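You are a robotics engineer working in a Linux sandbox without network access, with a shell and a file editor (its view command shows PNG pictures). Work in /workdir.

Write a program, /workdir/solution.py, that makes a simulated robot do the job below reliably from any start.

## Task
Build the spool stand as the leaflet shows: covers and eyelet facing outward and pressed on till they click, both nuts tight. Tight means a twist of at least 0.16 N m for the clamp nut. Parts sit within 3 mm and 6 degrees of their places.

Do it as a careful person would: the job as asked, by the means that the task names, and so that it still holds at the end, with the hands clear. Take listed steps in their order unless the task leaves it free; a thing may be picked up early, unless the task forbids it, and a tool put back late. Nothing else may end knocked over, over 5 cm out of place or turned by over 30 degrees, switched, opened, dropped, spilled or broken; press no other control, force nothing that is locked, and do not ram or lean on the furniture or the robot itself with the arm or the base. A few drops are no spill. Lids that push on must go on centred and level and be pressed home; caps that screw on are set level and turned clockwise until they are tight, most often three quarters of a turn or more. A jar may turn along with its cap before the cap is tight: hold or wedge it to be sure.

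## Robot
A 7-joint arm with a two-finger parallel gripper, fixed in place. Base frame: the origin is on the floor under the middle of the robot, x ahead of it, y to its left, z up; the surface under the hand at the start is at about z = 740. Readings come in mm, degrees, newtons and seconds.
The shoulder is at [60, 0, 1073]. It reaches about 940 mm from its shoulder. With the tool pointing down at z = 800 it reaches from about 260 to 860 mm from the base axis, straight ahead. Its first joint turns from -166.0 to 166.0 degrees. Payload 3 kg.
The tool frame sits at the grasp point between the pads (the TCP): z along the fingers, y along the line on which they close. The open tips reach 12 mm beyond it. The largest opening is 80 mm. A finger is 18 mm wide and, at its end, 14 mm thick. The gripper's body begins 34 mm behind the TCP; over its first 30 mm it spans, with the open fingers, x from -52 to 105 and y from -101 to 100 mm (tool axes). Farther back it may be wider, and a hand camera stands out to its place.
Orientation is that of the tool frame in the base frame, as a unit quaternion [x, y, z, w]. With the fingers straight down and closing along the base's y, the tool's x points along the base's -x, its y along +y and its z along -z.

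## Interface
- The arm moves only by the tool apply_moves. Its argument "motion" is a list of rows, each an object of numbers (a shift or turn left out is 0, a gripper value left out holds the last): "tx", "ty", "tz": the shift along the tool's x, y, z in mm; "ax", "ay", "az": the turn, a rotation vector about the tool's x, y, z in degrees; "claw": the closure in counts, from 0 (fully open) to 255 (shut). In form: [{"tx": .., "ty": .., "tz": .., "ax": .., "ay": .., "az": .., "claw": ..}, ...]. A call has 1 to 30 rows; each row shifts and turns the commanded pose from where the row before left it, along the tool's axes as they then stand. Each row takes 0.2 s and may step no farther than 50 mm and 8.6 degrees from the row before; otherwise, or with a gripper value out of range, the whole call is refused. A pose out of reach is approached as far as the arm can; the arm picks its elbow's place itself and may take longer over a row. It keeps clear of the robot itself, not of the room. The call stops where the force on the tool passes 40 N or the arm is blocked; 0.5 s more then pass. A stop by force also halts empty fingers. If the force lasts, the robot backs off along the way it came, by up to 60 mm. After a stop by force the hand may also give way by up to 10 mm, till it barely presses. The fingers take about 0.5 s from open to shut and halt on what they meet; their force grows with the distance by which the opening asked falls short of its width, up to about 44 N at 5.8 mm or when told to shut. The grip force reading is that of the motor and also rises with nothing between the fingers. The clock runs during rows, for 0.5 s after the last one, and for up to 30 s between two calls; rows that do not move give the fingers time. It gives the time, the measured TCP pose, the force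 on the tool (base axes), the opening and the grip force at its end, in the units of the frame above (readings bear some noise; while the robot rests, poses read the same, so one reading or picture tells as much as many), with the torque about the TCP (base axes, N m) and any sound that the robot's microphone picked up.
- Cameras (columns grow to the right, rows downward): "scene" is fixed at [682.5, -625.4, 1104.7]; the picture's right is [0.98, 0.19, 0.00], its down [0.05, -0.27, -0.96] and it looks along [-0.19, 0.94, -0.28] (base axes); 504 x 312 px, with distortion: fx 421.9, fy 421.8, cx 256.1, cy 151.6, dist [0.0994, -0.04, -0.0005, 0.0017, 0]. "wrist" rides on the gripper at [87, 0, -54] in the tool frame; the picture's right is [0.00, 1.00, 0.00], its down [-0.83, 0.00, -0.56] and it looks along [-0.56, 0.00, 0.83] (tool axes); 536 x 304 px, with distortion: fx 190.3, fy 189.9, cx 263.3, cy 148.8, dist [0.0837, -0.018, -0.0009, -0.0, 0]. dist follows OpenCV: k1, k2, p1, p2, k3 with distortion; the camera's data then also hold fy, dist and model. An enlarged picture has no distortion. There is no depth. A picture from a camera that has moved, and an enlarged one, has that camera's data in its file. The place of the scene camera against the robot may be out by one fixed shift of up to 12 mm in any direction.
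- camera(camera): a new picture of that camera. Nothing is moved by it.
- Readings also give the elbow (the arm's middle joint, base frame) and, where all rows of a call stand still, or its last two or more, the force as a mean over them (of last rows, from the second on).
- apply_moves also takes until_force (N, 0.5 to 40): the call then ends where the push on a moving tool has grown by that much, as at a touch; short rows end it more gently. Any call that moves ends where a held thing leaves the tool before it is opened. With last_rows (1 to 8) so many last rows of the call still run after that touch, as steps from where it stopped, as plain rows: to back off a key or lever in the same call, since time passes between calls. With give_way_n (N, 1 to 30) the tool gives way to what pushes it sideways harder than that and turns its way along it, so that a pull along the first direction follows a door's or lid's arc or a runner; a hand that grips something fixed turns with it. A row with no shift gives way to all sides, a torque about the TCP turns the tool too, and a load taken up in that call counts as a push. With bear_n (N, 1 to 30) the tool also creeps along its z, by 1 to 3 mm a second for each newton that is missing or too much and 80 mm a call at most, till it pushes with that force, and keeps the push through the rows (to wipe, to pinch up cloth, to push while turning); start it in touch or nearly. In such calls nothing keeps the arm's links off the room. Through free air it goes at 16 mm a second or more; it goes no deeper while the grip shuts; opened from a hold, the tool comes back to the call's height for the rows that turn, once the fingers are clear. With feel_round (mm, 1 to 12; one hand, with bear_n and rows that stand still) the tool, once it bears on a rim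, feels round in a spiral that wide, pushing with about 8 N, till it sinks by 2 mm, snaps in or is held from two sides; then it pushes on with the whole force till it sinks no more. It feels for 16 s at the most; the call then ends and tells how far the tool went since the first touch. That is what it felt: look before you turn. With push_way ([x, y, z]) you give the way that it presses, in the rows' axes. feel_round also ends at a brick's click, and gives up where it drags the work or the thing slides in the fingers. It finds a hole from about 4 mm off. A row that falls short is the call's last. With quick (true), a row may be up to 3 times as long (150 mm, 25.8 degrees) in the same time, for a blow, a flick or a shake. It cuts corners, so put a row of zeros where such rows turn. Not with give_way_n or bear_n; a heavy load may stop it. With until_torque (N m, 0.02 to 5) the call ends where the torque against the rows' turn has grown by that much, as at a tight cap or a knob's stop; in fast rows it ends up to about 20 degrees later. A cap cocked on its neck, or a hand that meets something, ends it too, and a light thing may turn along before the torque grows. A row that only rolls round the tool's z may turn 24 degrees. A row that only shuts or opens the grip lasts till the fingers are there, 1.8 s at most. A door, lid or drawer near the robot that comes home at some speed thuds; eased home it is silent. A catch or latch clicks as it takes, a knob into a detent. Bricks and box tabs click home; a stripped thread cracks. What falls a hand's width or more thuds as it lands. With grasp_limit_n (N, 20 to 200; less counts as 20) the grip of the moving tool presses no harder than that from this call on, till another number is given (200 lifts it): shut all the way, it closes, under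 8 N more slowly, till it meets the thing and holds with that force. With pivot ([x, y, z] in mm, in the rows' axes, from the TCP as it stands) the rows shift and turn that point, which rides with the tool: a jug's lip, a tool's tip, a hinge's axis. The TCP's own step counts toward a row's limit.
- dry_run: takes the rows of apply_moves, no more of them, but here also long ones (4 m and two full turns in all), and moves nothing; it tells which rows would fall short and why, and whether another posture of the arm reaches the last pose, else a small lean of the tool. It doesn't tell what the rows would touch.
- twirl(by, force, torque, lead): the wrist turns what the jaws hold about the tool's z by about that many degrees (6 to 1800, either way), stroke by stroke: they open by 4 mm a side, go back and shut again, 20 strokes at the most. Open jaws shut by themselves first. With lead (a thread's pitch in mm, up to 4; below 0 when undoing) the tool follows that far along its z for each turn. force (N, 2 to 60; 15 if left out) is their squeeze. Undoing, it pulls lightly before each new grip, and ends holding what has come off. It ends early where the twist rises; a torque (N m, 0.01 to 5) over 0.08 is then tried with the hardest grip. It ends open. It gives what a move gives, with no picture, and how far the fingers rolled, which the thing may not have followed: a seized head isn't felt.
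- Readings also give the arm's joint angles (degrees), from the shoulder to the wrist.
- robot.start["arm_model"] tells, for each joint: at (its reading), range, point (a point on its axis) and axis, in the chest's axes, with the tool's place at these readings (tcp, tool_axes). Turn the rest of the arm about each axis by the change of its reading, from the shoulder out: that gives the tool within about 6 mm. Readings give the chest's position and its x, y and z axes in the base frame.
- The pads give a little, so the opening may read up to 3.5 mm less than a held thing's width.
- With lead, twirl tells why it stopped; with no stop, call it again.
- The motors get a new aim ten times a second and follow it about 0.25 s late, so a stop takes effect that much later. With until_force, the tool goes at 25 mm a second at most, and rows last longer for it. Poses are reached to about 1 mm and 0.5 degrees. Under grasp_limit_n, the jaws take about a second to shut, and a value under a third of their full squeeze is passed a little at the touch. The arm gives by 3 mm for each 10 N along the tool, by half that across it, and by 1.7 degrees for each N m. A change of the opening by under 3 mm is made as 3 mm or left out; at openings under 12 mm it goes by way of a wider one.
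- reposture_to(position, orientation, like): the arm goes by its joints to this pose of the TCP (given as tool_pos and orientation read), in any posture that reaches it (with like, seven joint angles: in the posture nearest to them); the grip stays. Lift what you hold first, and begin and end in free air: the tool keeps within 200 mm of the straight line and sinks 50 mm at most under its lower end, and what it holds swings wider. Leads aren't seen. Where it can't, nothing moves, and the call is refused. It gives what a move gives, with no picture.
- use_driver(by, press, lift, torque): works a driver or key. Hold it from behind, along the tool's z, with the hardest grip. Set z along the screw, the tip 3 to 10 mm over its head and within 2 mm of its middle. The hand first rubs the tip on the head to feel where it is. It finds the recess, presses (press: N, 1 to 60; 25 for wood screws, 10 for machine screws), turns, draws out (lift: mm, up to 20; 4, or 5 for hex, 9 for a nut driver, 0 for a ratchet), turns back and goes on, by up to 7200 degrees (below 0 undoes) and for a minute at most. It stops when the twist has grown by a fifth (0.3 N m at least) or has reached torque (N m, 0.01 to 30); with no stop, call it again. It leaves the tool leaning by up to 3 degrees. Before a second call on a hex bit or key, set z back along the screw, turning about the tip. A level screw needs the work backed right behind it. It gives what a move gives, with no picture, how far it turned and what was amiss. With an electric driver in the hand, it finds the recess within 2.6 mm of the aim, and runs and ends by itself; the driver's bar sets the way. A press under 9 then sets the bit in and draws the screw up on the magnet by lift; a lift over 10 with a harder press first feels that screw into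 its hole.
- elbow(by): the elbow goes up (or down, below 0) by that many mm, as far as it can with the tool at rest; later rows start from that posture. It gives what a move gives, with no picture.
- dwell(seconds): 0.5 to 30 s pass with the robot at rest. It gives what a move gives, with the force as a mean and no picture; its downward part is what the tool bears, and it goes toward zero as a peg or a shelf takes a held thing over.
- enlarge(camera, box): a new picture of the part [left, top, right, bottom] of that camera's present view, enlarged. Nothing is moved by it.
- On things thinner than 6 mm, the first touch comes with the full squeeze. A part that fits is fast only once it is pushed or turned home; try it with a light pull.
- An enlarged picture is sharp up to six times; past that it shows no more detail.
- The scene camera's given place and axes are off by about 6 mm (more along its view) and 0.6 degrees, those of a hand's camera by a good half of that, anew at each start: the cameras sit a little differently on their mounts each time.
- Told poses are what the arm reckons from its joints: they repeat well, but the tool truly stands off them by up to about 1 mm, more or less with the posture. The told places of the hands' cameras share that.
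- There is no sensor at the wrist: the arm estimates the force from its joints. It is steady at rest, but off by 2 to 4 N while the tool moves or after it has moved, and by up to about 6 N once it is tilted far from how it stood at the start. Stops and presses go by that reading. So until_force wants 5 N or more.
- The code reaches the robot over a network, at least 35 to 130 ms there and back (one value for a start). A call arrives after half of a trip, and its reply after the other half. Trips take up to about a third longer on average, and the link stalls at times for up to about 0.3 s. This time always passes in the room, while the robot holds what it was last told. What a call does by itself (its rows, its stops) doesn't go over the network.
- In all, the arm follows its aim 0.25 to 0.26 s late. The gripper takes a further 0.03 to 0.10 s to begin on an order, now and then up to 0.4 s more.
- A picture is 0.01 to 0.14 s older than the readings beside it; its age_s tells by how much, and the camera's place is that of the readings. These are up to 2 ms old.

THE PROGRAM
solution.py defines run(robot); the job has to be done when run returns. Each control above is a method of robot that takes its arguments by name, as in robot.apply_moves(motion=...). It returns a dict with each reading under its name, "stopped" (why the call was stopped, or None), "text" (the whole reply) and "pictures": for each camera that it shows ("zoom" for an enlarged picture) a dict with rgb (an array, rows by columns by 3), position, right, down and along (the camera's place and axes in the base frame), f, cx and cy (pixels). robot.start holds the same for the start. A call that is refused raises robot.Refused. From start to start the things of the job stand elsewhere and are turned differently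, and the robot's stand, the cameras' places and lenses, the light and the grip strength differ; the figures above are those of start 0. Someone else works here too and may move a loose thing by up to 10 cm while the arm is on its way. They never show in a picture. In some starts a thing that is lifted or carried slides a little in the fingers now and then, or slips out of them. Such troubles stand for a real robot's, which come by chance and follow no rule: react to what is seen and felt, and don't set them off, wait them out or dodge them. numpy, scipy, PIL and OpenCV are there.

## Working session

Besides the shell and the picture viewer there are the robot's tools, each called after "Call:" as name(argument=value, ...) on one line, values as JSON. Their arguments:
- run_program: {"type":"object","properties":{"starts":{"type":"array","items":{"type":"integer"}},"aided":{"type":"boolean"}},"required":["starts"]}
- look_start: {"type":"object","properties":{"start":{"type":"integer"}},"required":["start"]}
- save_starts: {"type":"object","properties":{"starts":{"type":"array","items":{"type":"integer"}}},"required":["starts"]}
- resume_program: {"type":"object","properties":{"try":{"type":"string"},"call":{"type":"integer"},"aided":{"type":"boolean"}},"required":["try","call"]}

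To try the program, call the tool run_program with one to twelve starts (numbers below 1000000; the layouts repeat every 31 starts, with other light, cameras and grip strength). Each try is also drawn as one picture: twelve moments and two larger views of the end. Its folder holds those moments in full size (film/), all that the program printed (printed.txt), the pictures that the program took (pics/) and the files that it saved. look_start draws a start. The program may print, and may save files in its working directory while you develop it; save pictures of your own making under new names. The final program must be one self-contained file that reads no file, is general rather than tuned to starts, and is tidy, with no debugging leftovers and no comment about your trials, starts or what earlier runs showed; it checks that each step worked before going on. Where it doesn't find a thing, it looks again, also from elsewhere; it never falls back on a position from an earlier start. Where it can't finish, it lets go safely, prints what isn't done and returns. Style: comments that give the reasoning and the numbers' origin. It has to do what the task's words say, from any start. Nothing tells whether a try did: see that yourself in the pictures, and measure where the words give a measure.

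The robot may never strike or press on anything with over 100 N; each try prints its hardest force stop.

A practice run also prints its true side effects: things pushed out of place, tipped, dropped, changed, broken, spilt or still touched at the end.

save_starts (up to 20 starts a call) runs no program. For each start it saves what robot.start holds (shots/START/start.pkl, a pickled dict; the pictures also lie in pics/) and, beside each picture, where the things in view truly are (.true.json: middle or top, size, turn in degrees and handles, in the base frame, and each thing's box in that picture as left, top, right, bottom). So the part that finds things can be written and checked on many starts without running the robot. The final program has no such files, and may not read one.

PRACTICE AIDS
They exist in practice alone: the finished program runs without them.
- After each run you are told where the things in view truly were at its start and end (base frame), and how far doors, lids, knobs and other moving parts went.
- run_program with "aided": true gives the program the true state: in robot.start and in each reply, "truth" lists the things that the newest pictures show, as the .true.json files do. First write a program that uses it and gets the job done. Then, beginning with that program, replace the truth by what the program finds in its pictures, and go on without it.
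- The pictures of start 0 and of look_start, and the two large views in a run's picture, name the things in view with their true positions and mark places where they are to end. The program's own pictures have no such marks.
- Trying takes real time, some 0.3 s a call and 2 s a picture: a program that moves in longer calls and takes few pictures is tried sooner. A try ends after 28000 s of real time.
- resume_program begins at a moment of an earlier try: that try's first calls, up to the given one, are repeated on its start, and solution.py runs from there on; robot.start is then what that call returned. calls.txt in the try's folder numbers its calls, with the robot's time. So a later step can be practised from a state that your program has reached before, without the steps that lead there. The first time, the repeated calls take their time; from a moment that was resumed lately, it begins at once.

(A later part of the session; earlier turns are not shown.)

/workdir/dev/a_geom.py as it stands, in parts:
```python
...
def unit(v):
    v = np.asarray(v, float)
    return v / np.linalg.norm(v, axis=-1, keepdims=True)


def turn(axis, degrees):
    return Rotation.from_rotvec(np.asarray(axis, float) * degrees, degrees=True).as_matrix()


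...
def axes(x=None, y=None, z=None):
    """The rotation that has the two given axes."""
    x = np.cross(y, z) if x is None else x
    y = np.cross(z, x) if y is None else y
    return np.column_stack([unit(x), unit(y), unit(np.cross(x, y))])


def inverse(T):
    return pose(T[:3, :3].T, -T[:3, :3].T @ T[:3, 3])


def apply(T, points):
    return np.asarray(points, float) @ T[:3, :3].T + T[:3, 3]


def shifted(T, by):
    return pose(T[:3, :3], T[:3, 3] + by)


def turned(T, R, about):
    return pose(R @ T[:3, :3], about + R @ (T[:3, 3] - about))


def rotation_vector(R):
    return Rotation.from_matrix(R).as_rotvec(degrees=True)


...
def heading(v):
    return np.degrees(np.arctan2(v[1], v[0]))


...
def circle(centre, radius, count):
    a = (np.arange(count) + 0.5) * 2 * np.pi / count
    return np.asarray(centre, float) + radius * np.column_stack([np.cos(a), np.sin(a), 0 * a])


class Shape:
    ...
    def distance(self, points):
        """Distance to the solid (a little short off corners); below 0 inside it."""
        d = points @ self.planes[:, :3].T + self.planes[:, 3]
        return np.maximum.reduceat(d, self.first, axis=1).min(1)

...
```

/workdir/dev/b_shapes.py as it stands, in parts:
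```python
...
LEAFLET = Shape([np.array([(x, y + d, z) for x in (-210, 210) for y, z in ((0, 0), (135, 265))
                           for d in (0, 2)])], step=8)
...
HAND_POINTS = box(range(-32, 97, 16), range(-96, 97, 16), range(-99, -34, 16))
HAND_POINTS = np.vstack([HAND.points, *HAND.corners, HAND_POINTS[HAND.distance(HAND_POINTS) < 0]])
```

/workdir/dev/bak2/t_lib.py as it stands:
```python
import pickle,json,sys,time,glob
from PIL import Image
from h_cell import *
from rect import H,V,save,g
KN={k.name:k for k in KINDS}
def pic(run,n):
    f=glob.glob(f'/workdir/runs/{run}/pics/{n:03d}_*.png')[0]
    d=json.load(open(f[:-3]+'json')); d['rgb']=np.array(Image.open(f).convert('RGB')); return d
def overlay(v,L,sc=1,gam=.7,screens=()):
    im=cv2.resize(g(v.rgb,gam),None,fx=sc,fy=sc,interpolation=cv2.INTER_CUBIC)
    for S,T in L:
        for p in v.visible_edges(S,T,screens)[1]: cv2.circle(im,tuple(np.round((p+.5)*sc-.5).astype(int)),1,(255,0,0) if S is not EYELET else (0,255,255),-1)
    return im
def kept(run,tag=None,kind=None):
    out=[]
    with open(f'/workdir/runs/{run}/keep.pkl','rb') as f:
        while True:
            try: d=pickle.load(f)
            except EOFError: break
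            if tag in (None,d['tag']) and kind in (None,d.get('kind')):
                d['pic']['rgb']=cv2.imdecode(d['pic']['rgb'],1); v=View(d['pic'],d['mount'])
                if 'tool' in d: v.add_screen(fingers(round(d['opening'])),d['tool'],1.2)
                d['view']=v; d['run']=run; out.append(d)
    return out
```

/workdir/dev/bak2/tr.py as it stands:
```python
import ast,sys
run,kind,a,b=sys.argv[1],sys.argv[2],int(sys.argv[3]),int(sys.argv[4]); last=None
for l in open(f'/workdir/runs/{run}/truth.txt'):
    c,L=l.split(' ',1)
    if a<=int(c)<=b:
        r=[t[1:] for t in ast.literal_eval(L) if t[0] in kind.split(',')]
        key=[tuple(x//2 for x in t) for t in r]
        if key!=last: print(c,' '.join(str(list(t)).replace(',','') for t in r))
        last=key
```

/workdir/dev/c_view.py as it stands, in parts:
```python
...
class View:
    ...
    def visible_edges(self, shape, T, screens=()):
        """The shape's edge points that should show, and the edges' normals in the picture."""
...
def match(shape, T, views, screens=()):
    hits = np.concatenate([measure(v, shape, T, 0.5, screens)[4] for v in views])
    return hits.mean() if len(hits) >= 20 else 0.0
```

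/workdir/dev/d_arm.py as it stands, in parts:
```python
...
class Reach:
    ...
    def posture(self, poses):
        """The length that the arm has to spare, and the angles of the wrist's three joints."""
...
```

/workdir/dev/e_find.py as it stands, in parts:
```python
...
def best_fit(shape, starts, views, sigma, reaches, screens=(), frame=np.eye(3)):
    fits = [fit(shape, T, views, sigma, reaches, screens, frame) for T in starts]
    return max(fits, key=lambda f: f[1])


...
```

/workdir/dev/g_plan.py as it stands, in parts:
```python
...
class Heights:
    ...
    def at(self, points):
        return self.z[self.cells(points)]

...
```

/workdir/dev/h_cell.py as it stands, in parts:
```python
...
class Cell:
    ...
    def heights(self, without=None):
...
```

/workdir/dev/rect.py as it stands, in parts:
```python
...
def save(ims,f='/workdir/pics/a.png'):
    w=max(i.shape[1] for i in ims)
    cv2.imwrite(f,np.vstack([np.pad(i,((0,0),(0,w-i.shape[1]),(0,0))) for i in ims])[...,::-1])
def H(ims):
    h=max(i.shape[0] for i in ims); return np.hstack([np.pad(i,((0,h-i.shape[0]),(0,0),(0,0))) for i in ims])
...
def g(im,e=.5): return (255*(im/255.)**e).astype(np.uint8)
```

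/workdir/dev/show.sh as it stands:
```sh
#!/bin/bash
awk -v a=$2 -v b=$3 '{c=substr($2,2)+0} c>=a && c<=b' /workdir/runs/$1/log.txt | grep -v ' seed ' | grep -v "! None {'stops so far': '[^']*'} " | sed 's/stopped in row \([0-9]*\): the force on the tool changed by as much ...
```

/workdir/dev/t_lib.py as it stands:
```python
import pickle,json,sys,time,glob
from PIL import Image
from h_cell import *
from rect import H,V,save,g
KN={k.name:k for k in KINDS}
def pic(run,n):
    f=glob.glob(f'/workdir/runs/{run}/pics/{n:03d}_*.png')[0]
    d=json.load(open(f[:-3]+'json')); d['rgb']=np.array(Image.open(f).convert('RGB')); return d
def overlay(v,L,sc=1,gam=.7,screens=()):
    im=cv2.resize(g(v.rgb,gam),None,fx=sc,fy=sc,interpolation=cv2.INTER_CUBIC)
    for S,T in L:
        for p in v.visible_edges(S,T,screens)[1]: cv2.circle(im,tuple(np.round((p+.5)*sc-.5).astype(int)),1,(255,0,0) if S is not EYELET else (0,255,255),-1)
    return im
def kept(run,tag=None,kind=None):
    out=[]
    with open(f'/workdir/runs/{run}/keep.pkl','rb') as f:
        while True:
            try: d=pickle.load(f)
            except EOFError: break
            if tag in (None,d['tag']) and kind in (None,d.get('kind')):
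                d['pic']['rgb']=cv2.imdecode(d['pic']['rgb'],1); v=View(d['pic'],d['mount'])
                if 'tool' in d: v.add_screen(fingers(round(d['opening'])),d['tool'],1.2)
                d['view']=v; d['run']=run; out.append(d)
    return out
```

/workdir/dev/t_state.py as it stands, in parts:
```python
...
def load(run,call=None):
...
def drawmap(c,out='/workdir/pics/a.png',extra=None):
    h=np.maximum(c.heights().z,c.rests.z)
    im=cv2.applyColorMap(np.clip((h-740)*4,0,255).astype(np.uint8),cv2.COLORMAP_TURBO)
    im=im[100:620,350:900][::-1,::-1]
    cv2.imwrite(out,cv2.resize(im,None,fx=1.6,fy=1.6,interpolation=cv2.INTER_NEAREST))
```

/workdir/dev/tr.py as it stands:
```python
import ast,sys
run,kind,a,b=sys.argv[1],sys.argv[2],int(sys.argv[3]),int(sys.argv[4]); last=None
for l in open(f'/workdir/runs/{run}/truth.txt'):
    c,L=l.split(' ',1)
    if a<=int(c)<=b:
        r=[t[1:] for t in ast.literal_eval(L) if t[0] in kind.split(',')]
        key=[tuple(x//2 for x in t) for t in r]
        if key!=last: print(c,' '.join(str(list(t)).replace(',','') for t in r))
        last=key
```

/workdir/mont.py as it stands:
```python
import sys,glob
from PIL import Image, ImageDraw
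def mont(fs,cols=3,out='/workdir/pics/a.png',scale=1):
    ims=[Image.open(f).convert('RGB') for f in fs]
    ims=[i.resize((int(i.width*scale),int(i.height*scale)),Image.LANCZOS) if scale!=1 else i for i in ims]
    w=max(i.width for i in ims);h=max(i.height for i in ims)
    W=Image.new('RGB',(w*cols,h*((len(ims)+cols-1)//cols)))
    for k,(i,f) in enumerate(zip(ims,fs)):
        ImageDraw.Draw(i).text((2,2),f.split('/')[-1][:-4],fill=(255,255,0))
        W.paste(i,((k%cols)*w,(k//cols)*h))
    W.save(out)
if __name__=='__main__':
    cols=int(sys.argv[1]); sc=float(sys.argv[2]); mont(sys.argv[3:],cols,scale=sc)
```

View /workdir/runs/033_start4/film.png

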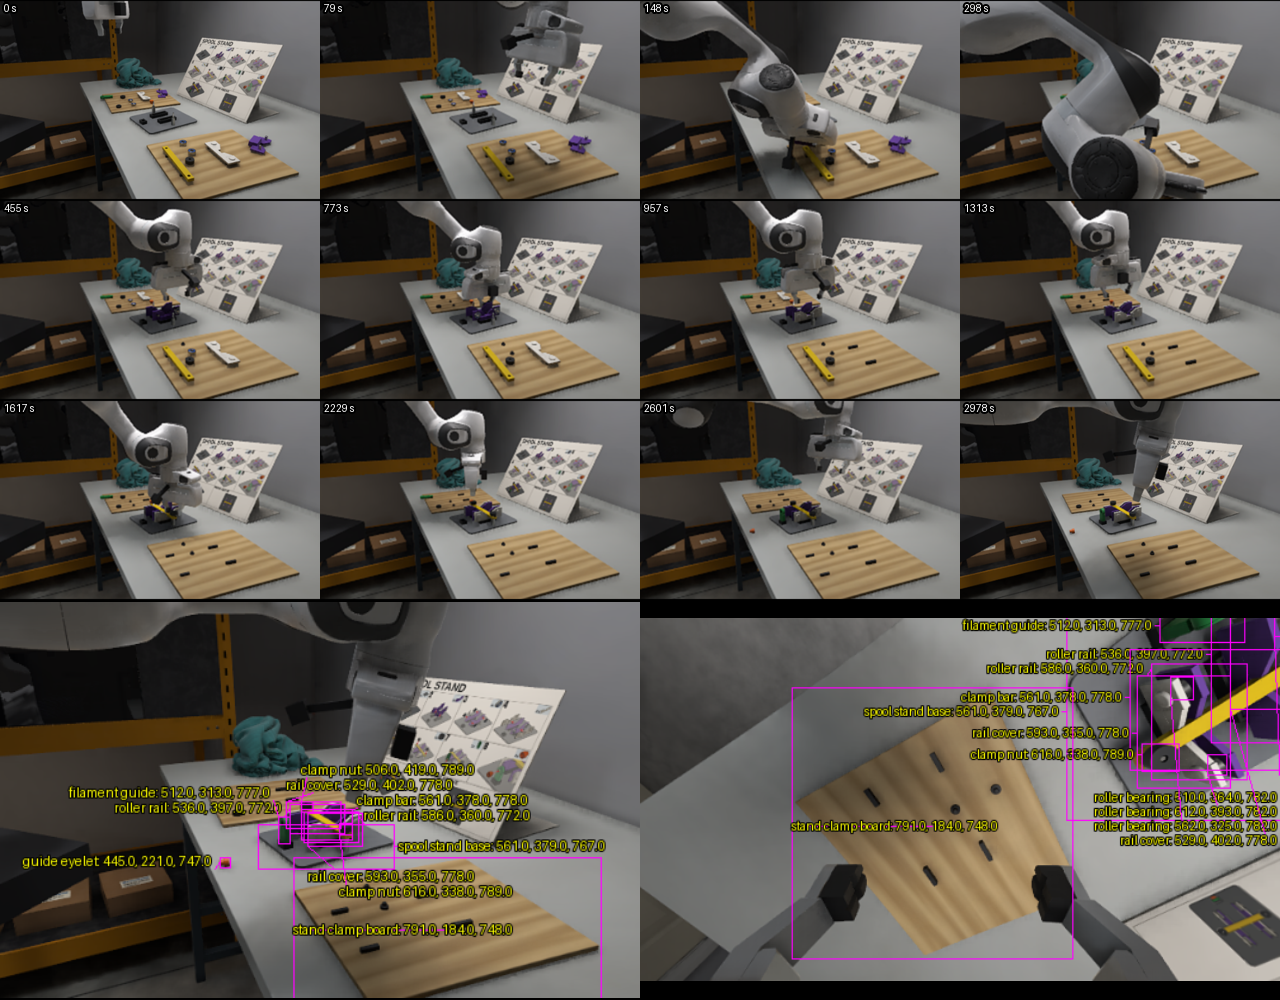

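```bash
cd /workdir/dev; cat > t11.py <<'EOF'
from t_state import *
from t_lib import kept
c=load('033_start4',300)
print(c.robot.start['arm_model'])
r=c.arm.reach; print(r.shoulder,r.upper,r.fore,np.degrees(r.crank),r.length,r.offset)
print('base',c.base[:3,3],heading(c.base[:,0]),'boards',[b[:3,3] for b in c.boards])
for d in kept('033_start4','locate'):
    if d['call'] in (303,465,477,489,500,501,502):
        T=d['tool']; print(d['call'],T[:3,3],'z',T[:3,2],'x',T[:3,0],[x.round(0) for x in r.posture(T[None])])
EOF
python3 t11.py; ./show.sh 033_start4 495 520; ls ../runs/033_start4/film; ./show.sh 033_start12 720 745
```

```text
{'at': [36.74, -14.37, 1.43, 135.48, 0.42, 58.86, 37.97], 'range': [[-164.0, 164.0], [-99.0, 99.0], [-164.0, 164.0], [6.0, 174.0], [-164.0, 164.0], [-33.0, 179.0], [-209.0, 119.0]], 'point': [[60.0, 0.0, 0.0], [60.0, 0.0, 0.0], [-2.9, -46.9, 306.1], [59.9, 2.5, 326.6], [352.5, 231.2, 198.8], [352.5, 231.2, 198.8], [422.0, 285.3, 91.8]], 'axis': [[0.0, 0.0, 1.0], [-0.5983, 0.8013, 0.0], [-0.1989, -0.1485, 0.9687], [-0.6175, 0.7866, -0.0062], [0.6754, 0.5261, -0.5168], [-0.6145, 0.7889, 0.0001], [0.0003, 0.0003, -1.0]], 'slides': [False, False, False, False, False, False, False], 'tcp': [422.0, 285.4, -8.2], 'tool_axes': [[-1.0, 0.001, -0.0003], [0.001, 1.0, 0.0003], [0.0003, 0.0003, -1.0]]}
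[  60.     -0.11 1072.9 ] 326.6095834482668 392.7483870326369 12.127893247043918 207.0371100014844 88.04847814692461
base [562.34 380.12 740.04] -36.44607903902125 boards [array([373.17, 564.36, 740.  ]), array([790.6 , 183.37, 740.  ])]
303 [415.2 453.9 799.9] z [-0.7   0.41 -0.59] x [-0.51  0.29  0.81] [array([151.]), array([53.]), array([72.]), array([79.])]
465 [415.2 453.8 802.3] z [-0.72  0.42 -0.55] x [-0.48  0.27  0.84] [array([148.]), array([54.]), array([74.]), array([78.])]
477 [415.9 454.2 800.5] z [-0.67  0.39 -0.63] x [-0.55  0.31  0.78] [array([156.]), array([51.]), array([69.]), array([80.])]
489 [415.7 453.1 800. ] z [-0.7   0.4  -0.59] x [-0.51  0.3   0.81] [array([151.]), array([52.]), array([71.]), array([79.])]
501 [409.9 469.9 805.1] z [-0.47 -0.28 -0.84] x [ 0.73  0.42 -0.54] [array([101.]), array([11.]), array([77.]), array([-120.])]
#498 STEP 5 bearing 1457
#498 plan bearing 8.5 w 21.8 tcp [0 4.5 12] z [0 -0.54 -0.84] cam -0.54 to ([658 180 759] [0 1 0])
#501 locate bearing 5 0.91 [-1.8 -0.6 0] [395.8 462.8 755] [0 0 1]
#507 grip -1.2 36.1 [-0.03 0.46 -0.22] [-0.3 -0.1 0.3] [2 1.3 -0.2] [45.2 49 6.3 90.2 6.3 72.4 -162.7]
#512 inspect 0.6 0.99 0.6 [([-0.2 0 -0.1] [0.1 1.4 -0.1]) ([0.8 0 -1.6] [0 0.8 0])]
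#519 put [-0.06 0.27 0.63] [0.2 0.2 -0.4] [62.9 58.6 -37.6 100 -30.6 48.3 -51.7]
00_0s.png
01_79s.png
02_148s.png
03_298s.png
04_455s.png
05_773s.png
06_957s.png
07_1313s.png
08_1617s.png
09_2229s.png
10_2601s.png
11_2978s.png
#722 inspect 0.62 0.88 0.6 [([0.2 0.1 -0.4] [0 -0.4 0.1]) ([1.2 0.3 -1.2] [-0.1 -1 0])]
#729 put [0.18 -0.18 0.48] [-0.2 -0.1 0] [39.9 55 5.3 79.8 29.7 64.7 -132.8]
#732 plan cover 0.0 w 48.4 tcp [32.8 27 2.5] z [0 -1 0] cam 0.0 to None
#735 locate cover 5 0.85 [-1.2 -1.1 0] [459.4 495.3 765.7] [0 1 0]
#736 ! stopped in row 1: the force on the tool passed its limit at 40 N 
#736 SETBACK stopped in row 1: the force on the tool passed its limit at 40 N 
#744 STEP 6 cover 2109
```

```bash
cd /workdir/dev; cat > t11.py <<'EOF'
from t_state import *
from t_lib import kept
c=load('033_start12',max(k for k in (int(f.split('_')[-1][:-4]) for f in glob.glob('/workdir/runs/033_start12/state_*.bin')) if k<=744))
r=c.arm.reach
print('base',c.base[:3,3],heading(c.base[:,0]),'boards',[b[:3,3] for b in c.boards],'leaflet',c.leaflet[:3,3],heading(c.leaflet[:,0]))
for d in kept('033_start12','locate'):
    if 730<d['call']<760:
        T=d['tool']; print(d['call'],T[:3,3],'z',T[:3,2],'x',T[:3,0],[x.round(0) for x in r.posture(T[None])])
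        L=apply(inverse(c.leaflet)@T,HAND_POINTS); print('leaflet dist',LEAFLET.distance(L).min())
drawmap(c)
EOF
python3 t11.py; ./show.sh 033_start12 744 760; python3 tr.py 033_start12 cover,rail,base,leaflet,board 700 760; ls ../runs/033_start12/ov07[2-5]*; python3 ../mont.py 2 0.7 ../runs/033_start12/ov0735_locate.jpg ../pics/a.png
```

```text
base [573.21 330.55 740.35] -40.60956858461635 boards [array([354.92, 488.43, 740.  ]), array([749.66, 108.44, 740.  ])] leaflet [705.34 486.74 740.  ] -45.18953328369048
735 [471.1 527.9 820. ] z [ 0.    0.01 -1.  ] x [ 0.93 -0.37 -0.  ] [array([138.]), array([0.]), array([41.]), array([-62.])]
leaflet dist 87.07402071733753
751 [363.9 537.9 809.9] z [-0.39 -0.31 -0.87] x [ 0.67  0.55 -0.5 ] [array([80.]), array([10.]), array([78.]), array([-121.])]
leaflet dist 101.19223883050527
#744 STEP 6 cover 2109
#746 base 0.87 [0.02 0.17 -0.06] [-0.04 -0.03 -0.03] 740.29
#746 host 0.71 [0.01 -0.09 -0.01] [1.3 0.2 -0.1]
#747 confirm bearing 0.95 [0.1 -0.2 0.2] [0.9 -0.3 0]
#748 confirm bearing 0.91 [-0.1 -0.2 0.3] [0.8 0 0]
#748 plan cover 9.5 w 48.4 tcp [-32.8 26.5 11.5] z [0 -0.5 -0.87] cam -0.5 to ([603 85 748] [0 1 0])
#751 locate cover 5 0.9 [0 -2.1 0] [371.3 499.6 759.8] [0 0 1]
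#757 grip -1.1 34.1 [-0.1 -0.48 0.2] [-0.1 -0.2 -0.1] [3.7 -0.8 0.3] [55 52.2 3.8 82.9 6.8 74 -164.2]
700 [573 331 767 -41 0] [549 351 772 -131 92] [597 311 772 49 92] [370 500 760 -51 0] [501 421 749 45 12] [750 109 748 -38 0] [770 553 873 -44 0]
703 [573 331 767 -41 0] [549 351 772 -131 92] [597 311 772 49 92] [370 500 760 -51 0] [501 421 749 45 12] [355 489 748 -51 0] [770 553 873 -44 0]
722 [573 331 767 -41 0] [549 351 772 -131 92] [597 311 772 49 92] [370 500 760 -51 0] [461 496 794 69 90] [355 489 748 -51 0] [770 553 873 -44 0]
735 [573 331 767 -41 0] [549 351 772 -131 92] [597 311 772 49 92] [370 500 760 -51 0] [460 496 766 69 90] [355 489 748 -51 0] [770 553 873 -44 0]
746 [573 331 767 -41 0] [549 351 772 -131 92] [597 311 772 49 92] [370 500 760 -51 0] [460 497 766 69 90] [750 109 748 -38 0] [770 553 873 -44 0]
751 [573 331 767 -41 0] [549 351 772 -131 92] [597 311 772 49 92] [370 500 760 -51 0] [460 497 766 69 90] [355 489 748 -51 0]
../runs/033_start12/ov0722_inspect.jpg
../runs/033_start12/ov0735_locate.jpg
../runs/033_start12/ov0746_host.jpg
../runs/033_start12/ov0747_confirm.jpg
../runs/033_start12/ov0748_confirm.jpg
../runs/033_start12/ov0751_locate.jpg
```

View /workdir/pics/a.png

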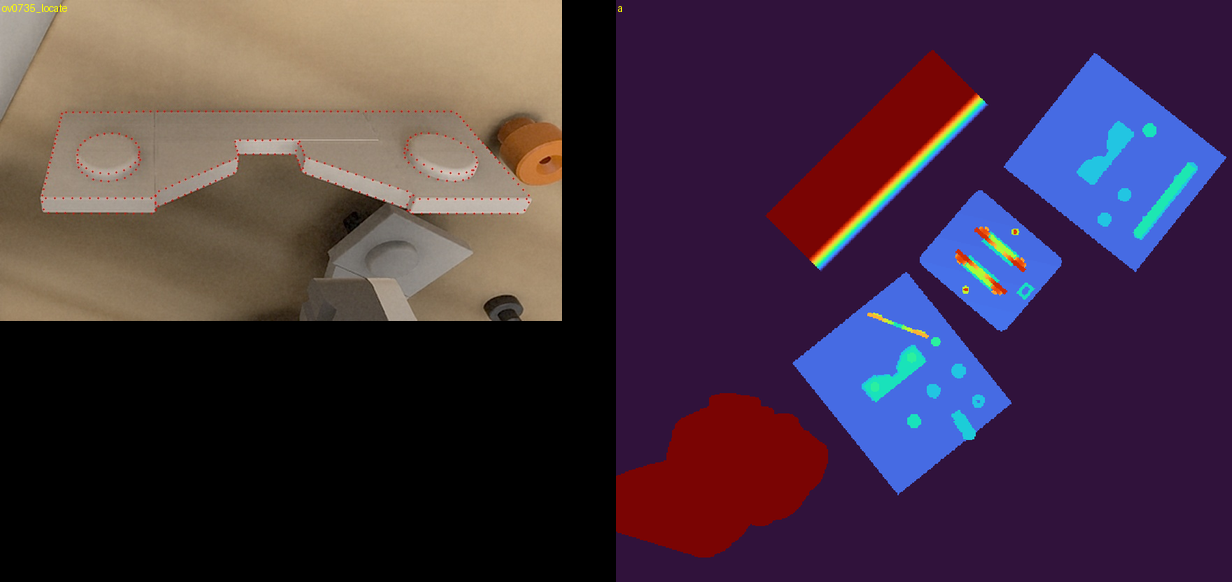

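```bash
cd /workdir/dev; cat > t11.py <<'EOF'
from t_state import *
from t_lib import kept
def frames(r,poses):
    z=poses[:,:3,2]; hub=poses[:,:3,3]-r.length*z-r.shoulder
    forearm = unit(hub * (1, 1, 0))
    for _ in range(6):
        hinge = unit(np.cross(forearm, z) + 1e-9)
        wrist = hub - r.offset * np.cross(z, hinge)
        far, out = np.linalg.norm(wrist, axis=1), unit(wrist * (1, 1, 0))
        corner = (far ** 2 + r.fore ** 2 - r.upper ** 2) / (2 * far * r.fore)
        slope = np.arcsin(wrist[:, 2] / far) - np.arccos(np.clip(corner, -1, 1)) - r.crank
        forearm = unit(forearm + 2 * (out * np.cos(slope)[:, None] + np.outer(np.sin(slope), Z)))
    return wrist+r.shoulder,hinge,forearm
c=load('033_start4',300); r=c.arm.reach; H=c.heights()
for d in kept('033_start4','locate'):
    if d['call'] in (303,465):
        T=d['tool']; w,h,f=frames(r,T[None]); print(w,h,f)
        for name,a in (('-',-1),('+',1)):
            for s in (0,50,90,130):
                ring=circle((0,0,0),52,24)@axes(x=f[0],z=h[0]).T+w[0]+a*s*h[0]
                print(name,s,(ring[:,2]-H.at(ring)).min().round(), ring[:,2].min().round())
        P=apply(T,HAND_POINTS); g=P[:,2]-H.at(P); print('hand',g.min(),HAND_POINTS[g.argmin()])
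EOF
python3 t11.py; python3 ../mont.py 2 1.2 ../runs/033_start4/film/02_148s.png ../runs/033_start4/film/03_298s.png ../runs/033_start4/film/04_455s.png ../runs/033_start4/film/09_2229s.png
```

```text
[[498.31 348.98 980.74]] [[0.13 0.88 0.45]] [[ 0.44  0.35 -0.82]]
- 0 181.0 934.0
- 50 153.0 912.0
- 90 154.0 894.0
- 130 136.0 876.0
+ 0 181.0 934.0
+ 50 182.0 957.0
+ 90 214.0 975.0
+ 130 251.0 993.0
hand 11.98826806829095 [-52.  16. -82.]
[[505.49 345.21 977.44]] [[0.16 0.87 0.46]] [[ 0.45  0.35 -0.82]]
- 0 137.0 931.0
- 50 150.0 908.0
- 90 150.0 890.0
- 130 132.0 872.0
+ 0 137.0 931.0
+ 50 188.0 954.0
+ 90 199.0 973.0
+ 130 244.0 991.0
hand 9.800411983182357 [-52.  16. -82.]
```

View /workdir/pics/a.png

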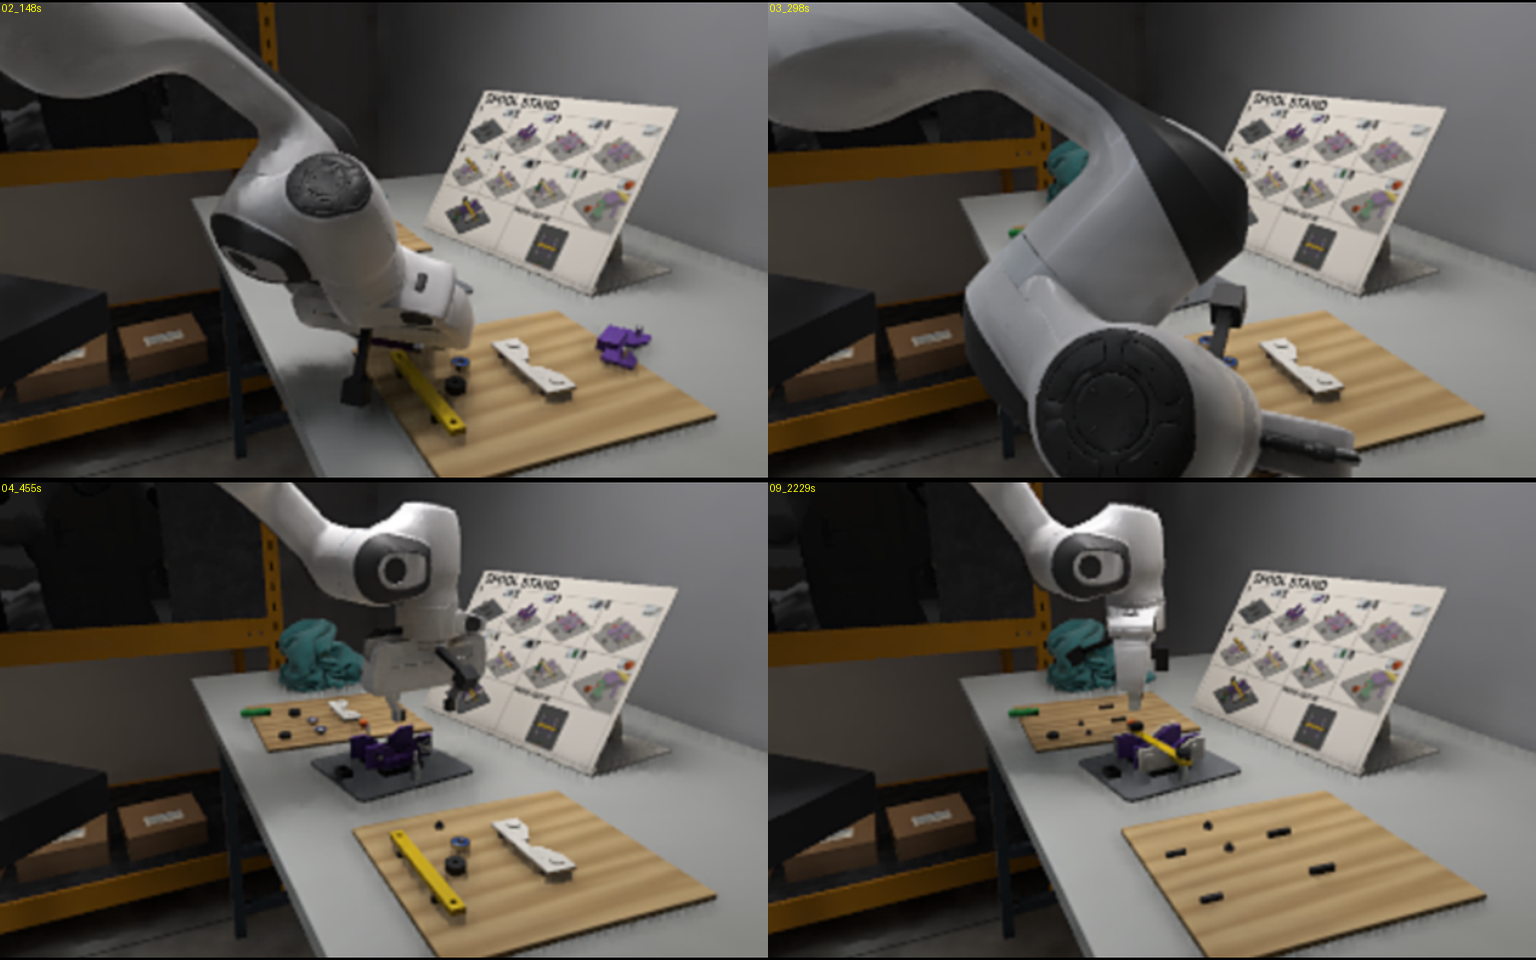

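```bash
cd /workdir/dev; ./show.sh 033_start2 175 200 220; python3 tr.py 033_start2 rail 170 200; ls ../runs/033_start2/ov01[6-9]*; ./show.sh 033_start4 700 800 200 | grep -v "^#[0-9]* \(base\|host\|confirm\)"; python3 ../mont.py 2 0.9 ../runs/033_start2/ov0189_inspect.jpg $(ls ../runs/033_start4/ov07[2-9]*inspect.jpg | head -5)
```

```text
#176 plan rail 0.3 w 13.3 tcp [6 27.5 6.6] z [0 -1 0] cam 0.0 to None
#179 locate rail 5 0.86 [-1 1.1 0] [302.7 539.5 771.8] [0 1 0]
#185 grip -0.2 27.5 [-0.32 0.01 -0.19] [0 0.2 0.1] [-0.4 1.3 -0.2] [12.5 59 56.1 110.2 -66.1 51.1 -138.7]
#189 inspect 0.26 0.42 43.9 [([-0.1 0.5 -0.4] [0.2 0 -0.4]) ([6.6 -0.1 9.2] [0.6 86.2 0.5])]
#189 SETBACK the rail has slid in the fingers
#189 STEP 1 rail 1186
#189 SETBACK no place to set the rail down
#189 STEP 1 rail 1193
#189 SETBACK no place to set the rail down
#189 STEP 1 rail 1199
#189 SETBACK no place to set the rail down
#189 STEP 1 rail 1206
#189 SETBACK no place to set the rail down
#189 STEP 1 rail 1213
#189 SETBACK no place to set the rail down
#189 STEP 1 rail 1220
#189 SETBACK no place to set the rail down
#189 STEP 1 rail 1227
#189 SETBACK no place to set the rail down
#189 STEP 1 rail 1234
#189 SETBACK no place to set the rail down
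#189 STEP 1 rail 1241
#189 SETBACK no place to set the rail down
#189 insert part = self.fetch(kind goals) File "solution.py" line 1868 in fetch cost T grasp onward = self.planner(part).plan(kind part.pose goals part.shunned ~~~~~~~~~~~~~~~~~~~~~~~^^^^^^^^^^^^^^^^^^^^^^^^^^^^^^^^^^^^^
179 [572 459 772 51 90] [303 539 772 64 90]
189 [572 459 772 51 90] [524 499 831 -129 91]
../runs/033_start2/ov0167_inspect.jpg
../runs/033_start2/ov0179_locate.jpg
../runs/033_start2/ov0189_inspect.jpg
#706 put [0.43 -0.25 0.52] [-0.2 -0.2 0.1] [82.3 52.8 9.1 91.9 -59.1 86.8 -28.9]
#709 plan cover 1.0 w 48.4 tcp [-32.8 27 2.5] z [0 -1 0] cam -0.0 to None
#712 locate cover 5 0.97 [0.9 0.5 0] [240.9 585.7 765.6] [0 1 0]
#718 grip -0.6 35.8 [0.32 0.01 -0.3] [0.2 -0.1 0.1] [0.7 -1.1 -2.1] [49.7 45.3 23.5 102.8 -27.4 37.6 -63.4]
#722 inspect 0.28 0.5 7.2 [([0.2 0 -0.2] [0.2 0.6 0]) ([0.1 0.1 6.9] [-0.3 47.9 0.1])]
#722 SETBACK the cover has slid in the fingers
#722 STEP 7 cover 2030
#722 plan cover 16.1 w 48.4 tcp [32.8 27.8 14.6] z [0 -0.67 -0.74] cam -0.0 to ([776 275 748] [0 0 1])
#724 inspect 0.22 0.34 4.8 [([-0.6 0.1 0] [0.1 0.3 -0.1]) ([-2.5 -0.1 -3.6] [-0.2 -20.7 0])]
#724 spot no longer suits
#724 plan cover 3.2 w 48.4 tcp [32.7 26.7 11] z [0.01 -0.89 -0.46] cam 0.67 to ([361 541 748] [0 1 0])
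#726 inspect 0.18 0.41 15.2 [([-0.1 0 0.2] [-0.1 0.3 0.1]) ([-4.5 0 -10.8] [-0.1 -88.9 0.2])]
#726 spot no longer suits
#726 plan cover 5.9 w 48.4 tcp [32.8 24.1 6.7] z [0.01 -0.47 0.88] cam -0.45 to ([757 306 748] [0 1 0])
#729 inspect 0.21 0.29 16.0 [([0.1 0 0] [0 0.2 0]) ([7.6 -0.1 13.9] [0.6 58.5 0])]
#729 SETBACK can't make out the cover in the hand
#729 STEP 7 cover 2116
#748 plan cover 13.6 w 48.4 tcp [-32.8 22.5 -9] z [0 -0.78 0.63] cam 0.85 to ([753 28 748] [0 1 0])
#751 locate cover 5 0.98 [-1.8 -0.4 -0.2] [791.7 279.1 754] [0.02 -0.12 -0.99]
#757 grip -1.1 35.6 [0.04 0.19 -0.09] [0 0 0.2] [-0.3 0.3 2.5] [36.6 71.8 -10.7 59.3 -65.2 50.3 -63.2]
#762 inspect 0.8 0.81 0.1 [([0.3 0 -0.1] [0.1 -0.2 -0.1]) ([0.7 -0.1 -0.3] [0.2 0.5 -0.1])]
#770 put [-0.78 -0.33 0.28] [-0.1 0.1 0] [-47.1 67.7 47.7 98.4 -18.8 16.1 -62.7]
#773 plan cover 1.0 w 48.4 tcp [-32.8 27 2.5] z [0 -1 0] cam 0.0 to None
#776 locate cover 5 0.97 [0.4 0.8 0] [754.9 31.7 765.7] [0 1 0]
#782 grip -0.6 36.3 [0.54 -0.19 0.41] [-0.2 -0.1 -0.3] [0.3 -0.2 1.2] [-18.4 57.1 24.9 80.5 -27.8 48.6 -38.6]
#786 inspect 0.22 0.56 7.8 [([0.5 0 0.2] [0 -0.2 -0.1]) ([-2.2 0.1 9.5] [0.1 48.2 0.1])]
#786 SETBACK the cover has slid in the fingers
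#786 STEP 7 cover 2262
#786 plan cover 15.5 w 48.4 tcp [32.9 27 17.6] z [0 -0.67 -0.75] cam 0.0 to ([776 275 748] [0 0 1])
#788 inspect 0.26 0.31 4.9 [([-0.4 0 0.2] [0.1 0.5 -0.1]) ([0.7 0 -5.3] [0.1 -21.2 -0.2])]
#788 SETBACK can't make out the cover in the hand
#788 STEP 7 cover 2286
```

View /workdir/pics/a.png

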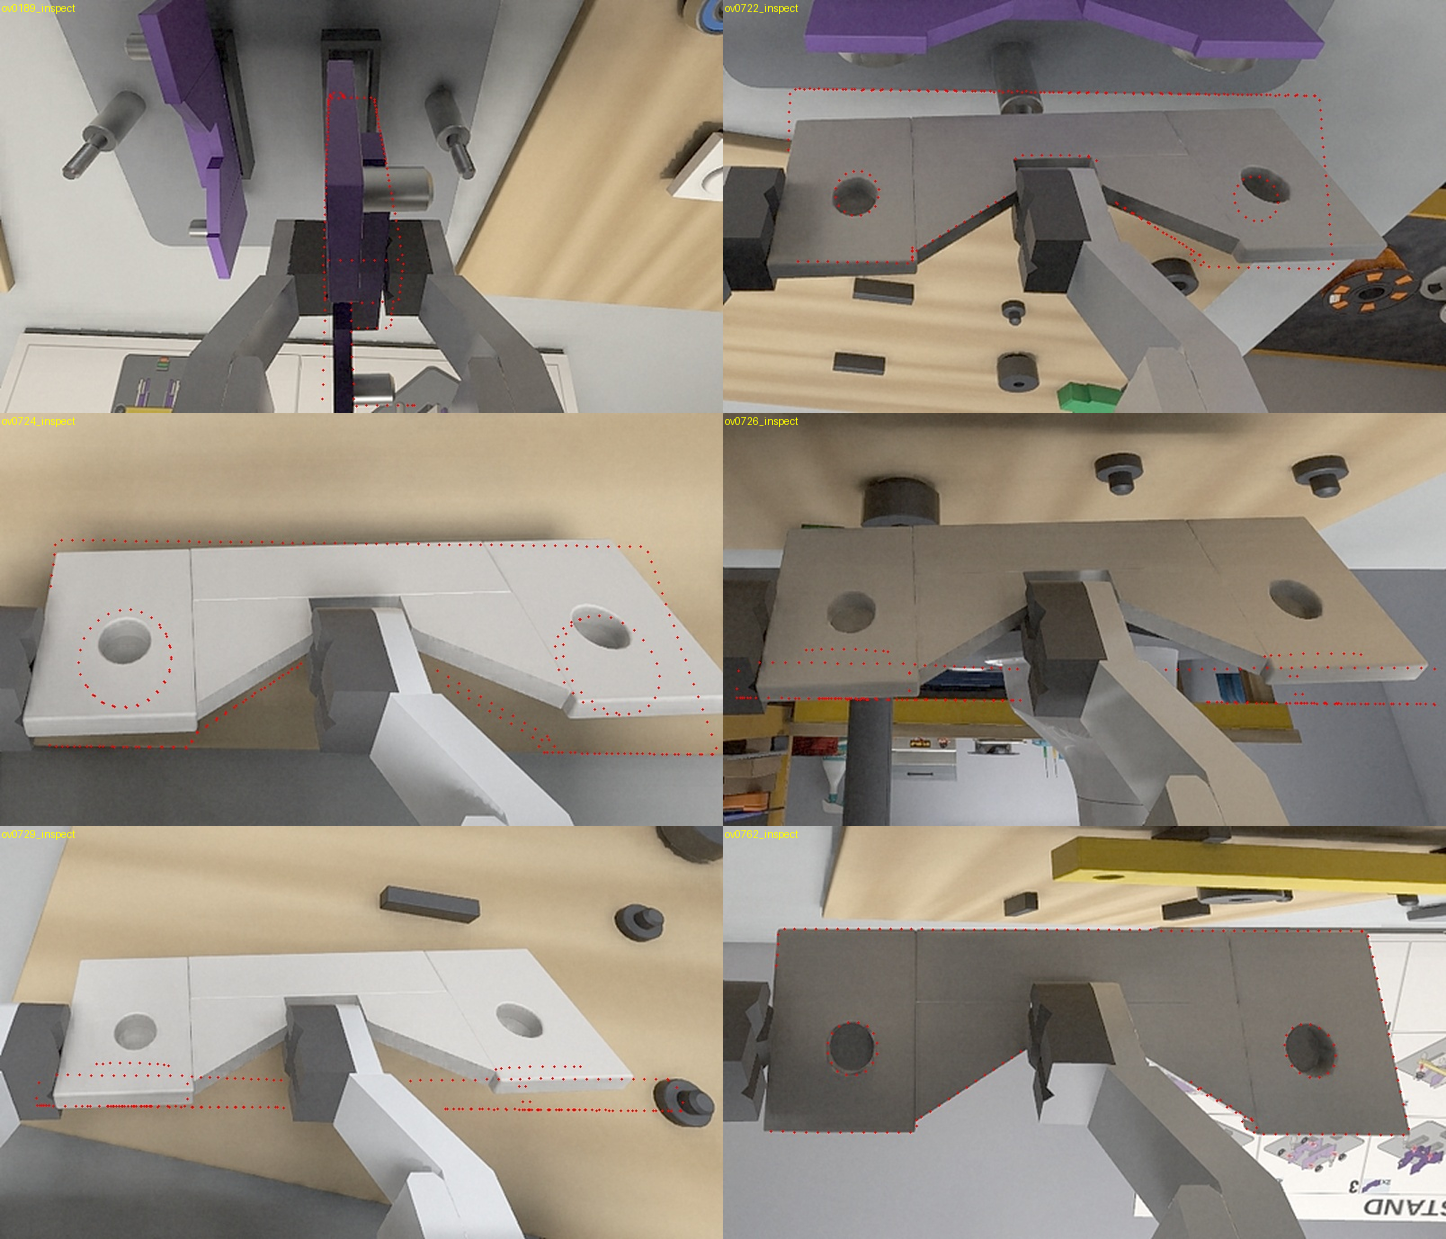

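```bash
cd /workdir/dev; for r in ../runs/033_* ../runs/030_*; do awk -v r=$(basename $r) '/ grip /{g=$4" "$5} / plan /{p=$4" "$7} / inspect /{ if ($4<0.55 ) print r,$2,p,"g",g,":",$4,$5,$6,$13,$14,$15,$16,$17,$18}' $r/log.txt; done | cut -c1-120; cat ../runs/033_*/log.txt | grep -c " inspect "
```

```text
033_start10 #428 bearing 21.8 g -1.4 39.1 : 0.46 0.99 2.7 ([-0.2 0.4 3.3] [0 -0.5 0])]
033_start10 #508 bearing 21.8 g -1.0 38.7 : 0.16 0.99 4.6 ([2.5 0 -7.6] [0.1 2.8 0])]
033_start10 #1028 cover 48.4 g -1.0 39.1 : 0.35 0.56 2.4 ([-0.9 0 4] [0.5 -6.8 -0.3])]
033_start12 #119 rail 60 g -0.9 34.1 : 0.41 0.87 0.6 ([1.5 -0.3 0.5] [0.3 -1.4 0])]
033_start12 #210 rail 60 g -1.1 34.3 : 0.54 0.86 0.5 ([1.6 -0.3 -0.3] [-0.3 -0.2 0.1])]
033_start12 #602 bearing 21.8 g -1.0 33.8 : 0.1 0.89 1.7 ([-0.7 -0.1 -1.7] [0.8 2.2 -0.2])]
033_start13 #64 rail 60 g -0.9 38.9 : 0.28 0.86 1.4 ([-1.2 0.3 -1.2] [0 -0.4 0])]
033_start16 #235 rail 13.3 g -0.3 36.2 : 0.5 0.74 1.3 ([0.4 0 1] [0.6 -2.3 0])]
033_start19 #174 rail 13.3 g -0.4 36.2 : 0.53 0.62 1.2 ([0.2 0 -1.7] [-1 -1.3 0])]
033_start19 #547 cover 48.4 g -1.1 36.5 : 0.53 0.72 0.3 ([1.7 -0.1 -0.6] [-0.2 -1.4 -0.1])]
033_start19 #662 cover 48.4 g -1.1 36.0 : 0.44 0.78 0.5 ([2.1 -0.1 -0.5] [-0.4 -1.3 -0.1])]
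033_start2 #100 rail 13.3 g -0.3 28.2 : 0.54 0.77 0.6 ([0.3 0.5 -1] [-0.7 0.5 0.1])]
033_start2 #189 rail 13.3 g -0.2 27.5 : 0.26 0.42 43.9 ([6.6 -0.1 9.2] [0.6 86.2 0.5])]
033_start4 #535 bearing 21.8 g -1.2 36.0 : 0.43 0.88 1.0 ([-0.8 0.4 -0.7] [0 -1.9 0])]
033_start4 #722 cover 48.4 g -0.6 35.8 : 0.28 0.5 7.2 ([0.1 0.1 6.9] [-0.3 47.9 0.1])]
033_start4 #724 cover 48.4 g -0.6 35.8 : 0.22 0.34 4.8 ([-2.5 -0.1 -3.6] [-0.2 -20.7 0])]
033_start4 #726 cover 48.4 g -0.6 35.8 : 0.18 0.41 15.2 ([-4.5 0 -10.8] [-0.1 -88.9 0.2])]
033_start4 #729 cover 48.4 g -0.6 35.8 : 0.21 0.29 16.0 ([7.6 -0.1 13.9] [0.6 58.5 0])]
033_start4 #786 cover 48.4 g -0.6 36.3 : 0.22 0.56 7.8 ([-2.2 0.1 9.5] [0.1 48.2 0.1])]
033_start4 #788 cover 48.4 g -0.6 36.3 : 0.26 0.31 4.9 ([0.7 0 -5.3] [0.1 -21.2 -0.2])]
033_start5 #78 rail 60 g -1.3 32.6 : 0.41 0.88 0.5 ([0.9 -0.2 1] [-0.4 -0.4 0.1])]
033_start5 #537 cover 35.3 g -0.5 33.3 : 0.43 0.81 1.5 ([1.2 -0.1 2] [0.3 -3 0.3])]
033_start5 #562 cover 48.4 g -1.1 32.8 : 0.39 0.48 1.9 ([1.1 0.1 2] [0.6 9.3 -0.1])]
033_start5 #1114 guide 23.8 g -0.7 33.4 : 0.35 0.84 3.1 ([-0.3 0 4.2] [0 8.8 0])]
033_start5 #1152 guide 23.8 g 0.3 33.5 : 0.33 0.5 0.8 ([1.9 -0.3 -2.7] [0.1 9.3 -0.1])]
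033_start5 #1154 guide 23.8 g 0.3 33.5 : 0.36 0.43 2.1 ([-2.1 -0.2 3.7] [0.5 -26.6 -0.2])]
033_start7 #148 rail 60 g -1.3 29.1 : 0.42 0.9 0.8 ([1 -0.4 0.8] [0.1 0.5 -0.1])]
033_start7 #1078 guide 23.8 g -0.8 28.8 : 0.52 0.8 0.4 ([1.3 0.1 0] [-1.1 0.1 0.5])]
033_start8 #338 bearing 21.8 g -1.4 44.4 : 0.45 0.91 0.4 ([-1.4 0.1 -0.3] [0 -2.2 0])]
033_start8 #638 cover 48.4 g -1.0 45.7 : 0.26 0.64 2.0 ([1.9 0.5 1.7] [-1.4 -0.9 0.3])]
033_start9 #80 rail 60 g -1.3 36.6 : 0.39 0.78 1.7 ([2.8 -0.2 0.3] [-0.3 0.7 0.1])]
033_start9 #977 cover 48.4 g -1.1 37.5 : 0.32 0.71 1.7 ([0.9 0.1 2.2] [-1.2 -4.2 0.4])]
033_start9 #1517 guide 23.8 g 0.4 36.7 : 0.38 0.65 1.2 ([2.6 -0.1 -2.6] [0 13.9 0])]
033_start9 #1519 guide 23.8 g 0.4 36.7 : 0.49 0.54 0.2 ([-0.7 -0.2 1] [0.2 -2.6 -0.1])]
033_start9 #1530 guide 23.8 g 0.4 36.7 : 0.45 0.47 0.5 ([-0.6 -0.1 1.6] [0.1 -3.1 -0.1])]
030_start1 #300 rail 60 g -1.0 37.0 : 0.39 0.41 0.3 ([0.5 0.4 -0.7] [0.2 1.3 -0.2])]
030_start1 #705 bearing 21.8 g -1.3 36.9 : 0.0 0.99 1.6 ([2.3 0.1 -3.8] [-0.2 2.8 0.1])]
030_start11 #151 rail 60 g -1.2 39.7 : 0.4 0.75 1.2 ([0.3 0.5 1.4] [-0.1 -3 0])]
030_start11 #417 bearing 21.8 g -1.2 40.2 : 0.15 1.0 1.8 ([-3.3 0 0] [-0.1 -1.6 0])]
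030_start11 #821 cover 48.4 g -0.7 39.7 : 0.29 0.51 2.6 ([0.5 0.2 2.8] [-0.5 2.6 0.1])]
030_start11 #823 cover 48.4 g -0.7 39.7 : 0.51 0.57 1.2 ([-0.3 0.1 1.3] [-0.6 -3.8 0.3])]
030_start2 #94 rail 13.3 g -0.4 28.4 : 0.28 0.29 29.9 ([-1 0.1 7.4] [-0.1 49.1 -0.1])]
030_start2 #148 rail 60 g -0.8 28.2 : 0.39 0.46 0.4 ([-1.3 0.6 0.5] [0.4 3.4 -0.3])]
030_start2 #197 rail 23.7 g -0.8 28.7 : 0.28 0.38 25.9 ([-2.6 -0.1 -14.5] [0.2 22.3 -0.1])]
030_start2 #237 rail 60 g -2.5 27.6 : 0.11 0.41 5.3 ([1.7 0 4.5] [-0.7 5.9 0.1])]
030_start2 #239 rail 60 g -2.5 27.6 : 0.35 0.55 0.5 ([-0.6 0.2 1.1] [-0.5 -3.1 0.2])]
030_start2 #263 rail 60 g -1.1 27.9 : 0.2 0.34 23.8 ([11.3 0 18.6] [-0.2 89.6 -0.1])]
030_start2 #265 rail 60 g -1.1 27.9 : 0.36 0.5 3.1 ([3.5 0 0.3] [0.1 13.7 0])]
030_start7 #149 rail 60 g -1.3 28.7 : 0.53 0.86 0.4 ([-0.9 0.4 -0.7] [-0.2 0.5 0.1])]
030_start7 #307 bearing 21.8 g -1.3 29.6 : 0.53 1.0 1.6 ([3.2 -0.5 -0.4] [-0.1 6.3 0])]
440
```

```bash
cd /workdir/dev; cat > t12.py <<'EOF'
from t_lib import *
import e_find
np.set_printoptions(suppress=True,linewidth=200,precision=1)
cases=[('033_start2',189),('033_start4',722),('033_start4',786),('033_start10',1028),('033_start5',562),('033_start5',1152),('033_start9',1517),('030_start11',821),('030_start2',94),('033_start8',638),('030_start1',300),('033_start19',174)]
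ims=[]
cache={}
for run,call in cases:
    if run not in cache: cache[run]=kept(run,'inspect')
    d=[d for d in cache[run] if d['call']==call][0]
    S=KN[d['kind']].shape; v=d['view']; tool=d['tool']; E=d['T']; F=tool[:3,:3]
    t=time.time()
    starts=[shifted(turned(E,turn(F@np.array([a,b,c]),1),tool[:3,3]),F@np.array([0,0,dz])) for a in (-4,0,4) for b in (-8,0,8) for c in (-3,0,3) for dz in (0,3)]
    T,q=best_fit(S,starts,[v],(1,0.7,1,1.5,2,1.5),(2.5,1.5,1,0.7,0.5),(),F)
    print(run,call,d['kind'],round(match(S,E,[v]),2),round(q,2),(apply(T@inverse(E),tool[:3,3])-tool[:3,3])@F,rotation_vector(T[:3,:3]@E[:3,:3].T)@F,round(time.time()-t,1))
    im=overlay(v,[(S,T)]); 
    for p in v.visible_edges(S,E)[1]: cv2.circle(im,tuple(np.round(p).astype(int)),0,(0,255,0),-1)
    ims.append(cv2.resize(im,(536,304)))
Image.fromarray(np.vstack([np.hstack(ims[i:i+3]) for i in range(0,12,3)])).save('/workdir/pics/a.png')
EOF
python3 t12.py
```

```text
033_start2 189 rail 0.19 0.87 [-0.7  1.  -1.1] [ 1.4 -0.1 -0. ] 0.4
033_start4 722 cover 0.24 0.96 [-0.   0.5  2.4] [ 2.3 -0.7 -0.3] 0.4
033_start4 786 cover 0.11 0.96 [1.1 0.2 2.8] [ 2.1  0.1 -0. ] 0.4
033_start10 1028 cover 0.28 0.97 [0.6 0.5 1.6] [ 2.3 -3.3  0.1] 0.3
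033_start5 562 cover 0.22 0.89 [0.3 0.3 1.7] [ 2.  -3.4 -0. ] 0.4
033_start5 1152 guide 0.33 0.51 [ 0.5 -0.  -0.4] [-0.1  0.2 -2.5] 0.3
033_start9 1517 guide 0.31 0.69 [0.8 0.1 1.2] [-4.2 -6.6 -3.2] 0.3
030_start11 821 cover 0.22 0.86 [ 0.5 -0.1  2.2] [-2.4 -0.2 -0.2] 0.4
030_start2 94 rail 0.17 0.42 [-0.1 -0.6  0.3] [ 0.2  8.8 -2.7] 0.4
033_start8 638 cover 0.26 0.9 [1.6 0.4 1. ] [-1.6 -0.4  0.8] 0.4
030_start1 300 rail 0.34 0.49 [-0.4  0.3  0.7] [ 1.7 -0.3 -0.5] 0.5
033_start19 174 rail 0.47 0.61 [ 0.4  0.  -0.9] [-1.  -0.1  0. ] 0.4
```

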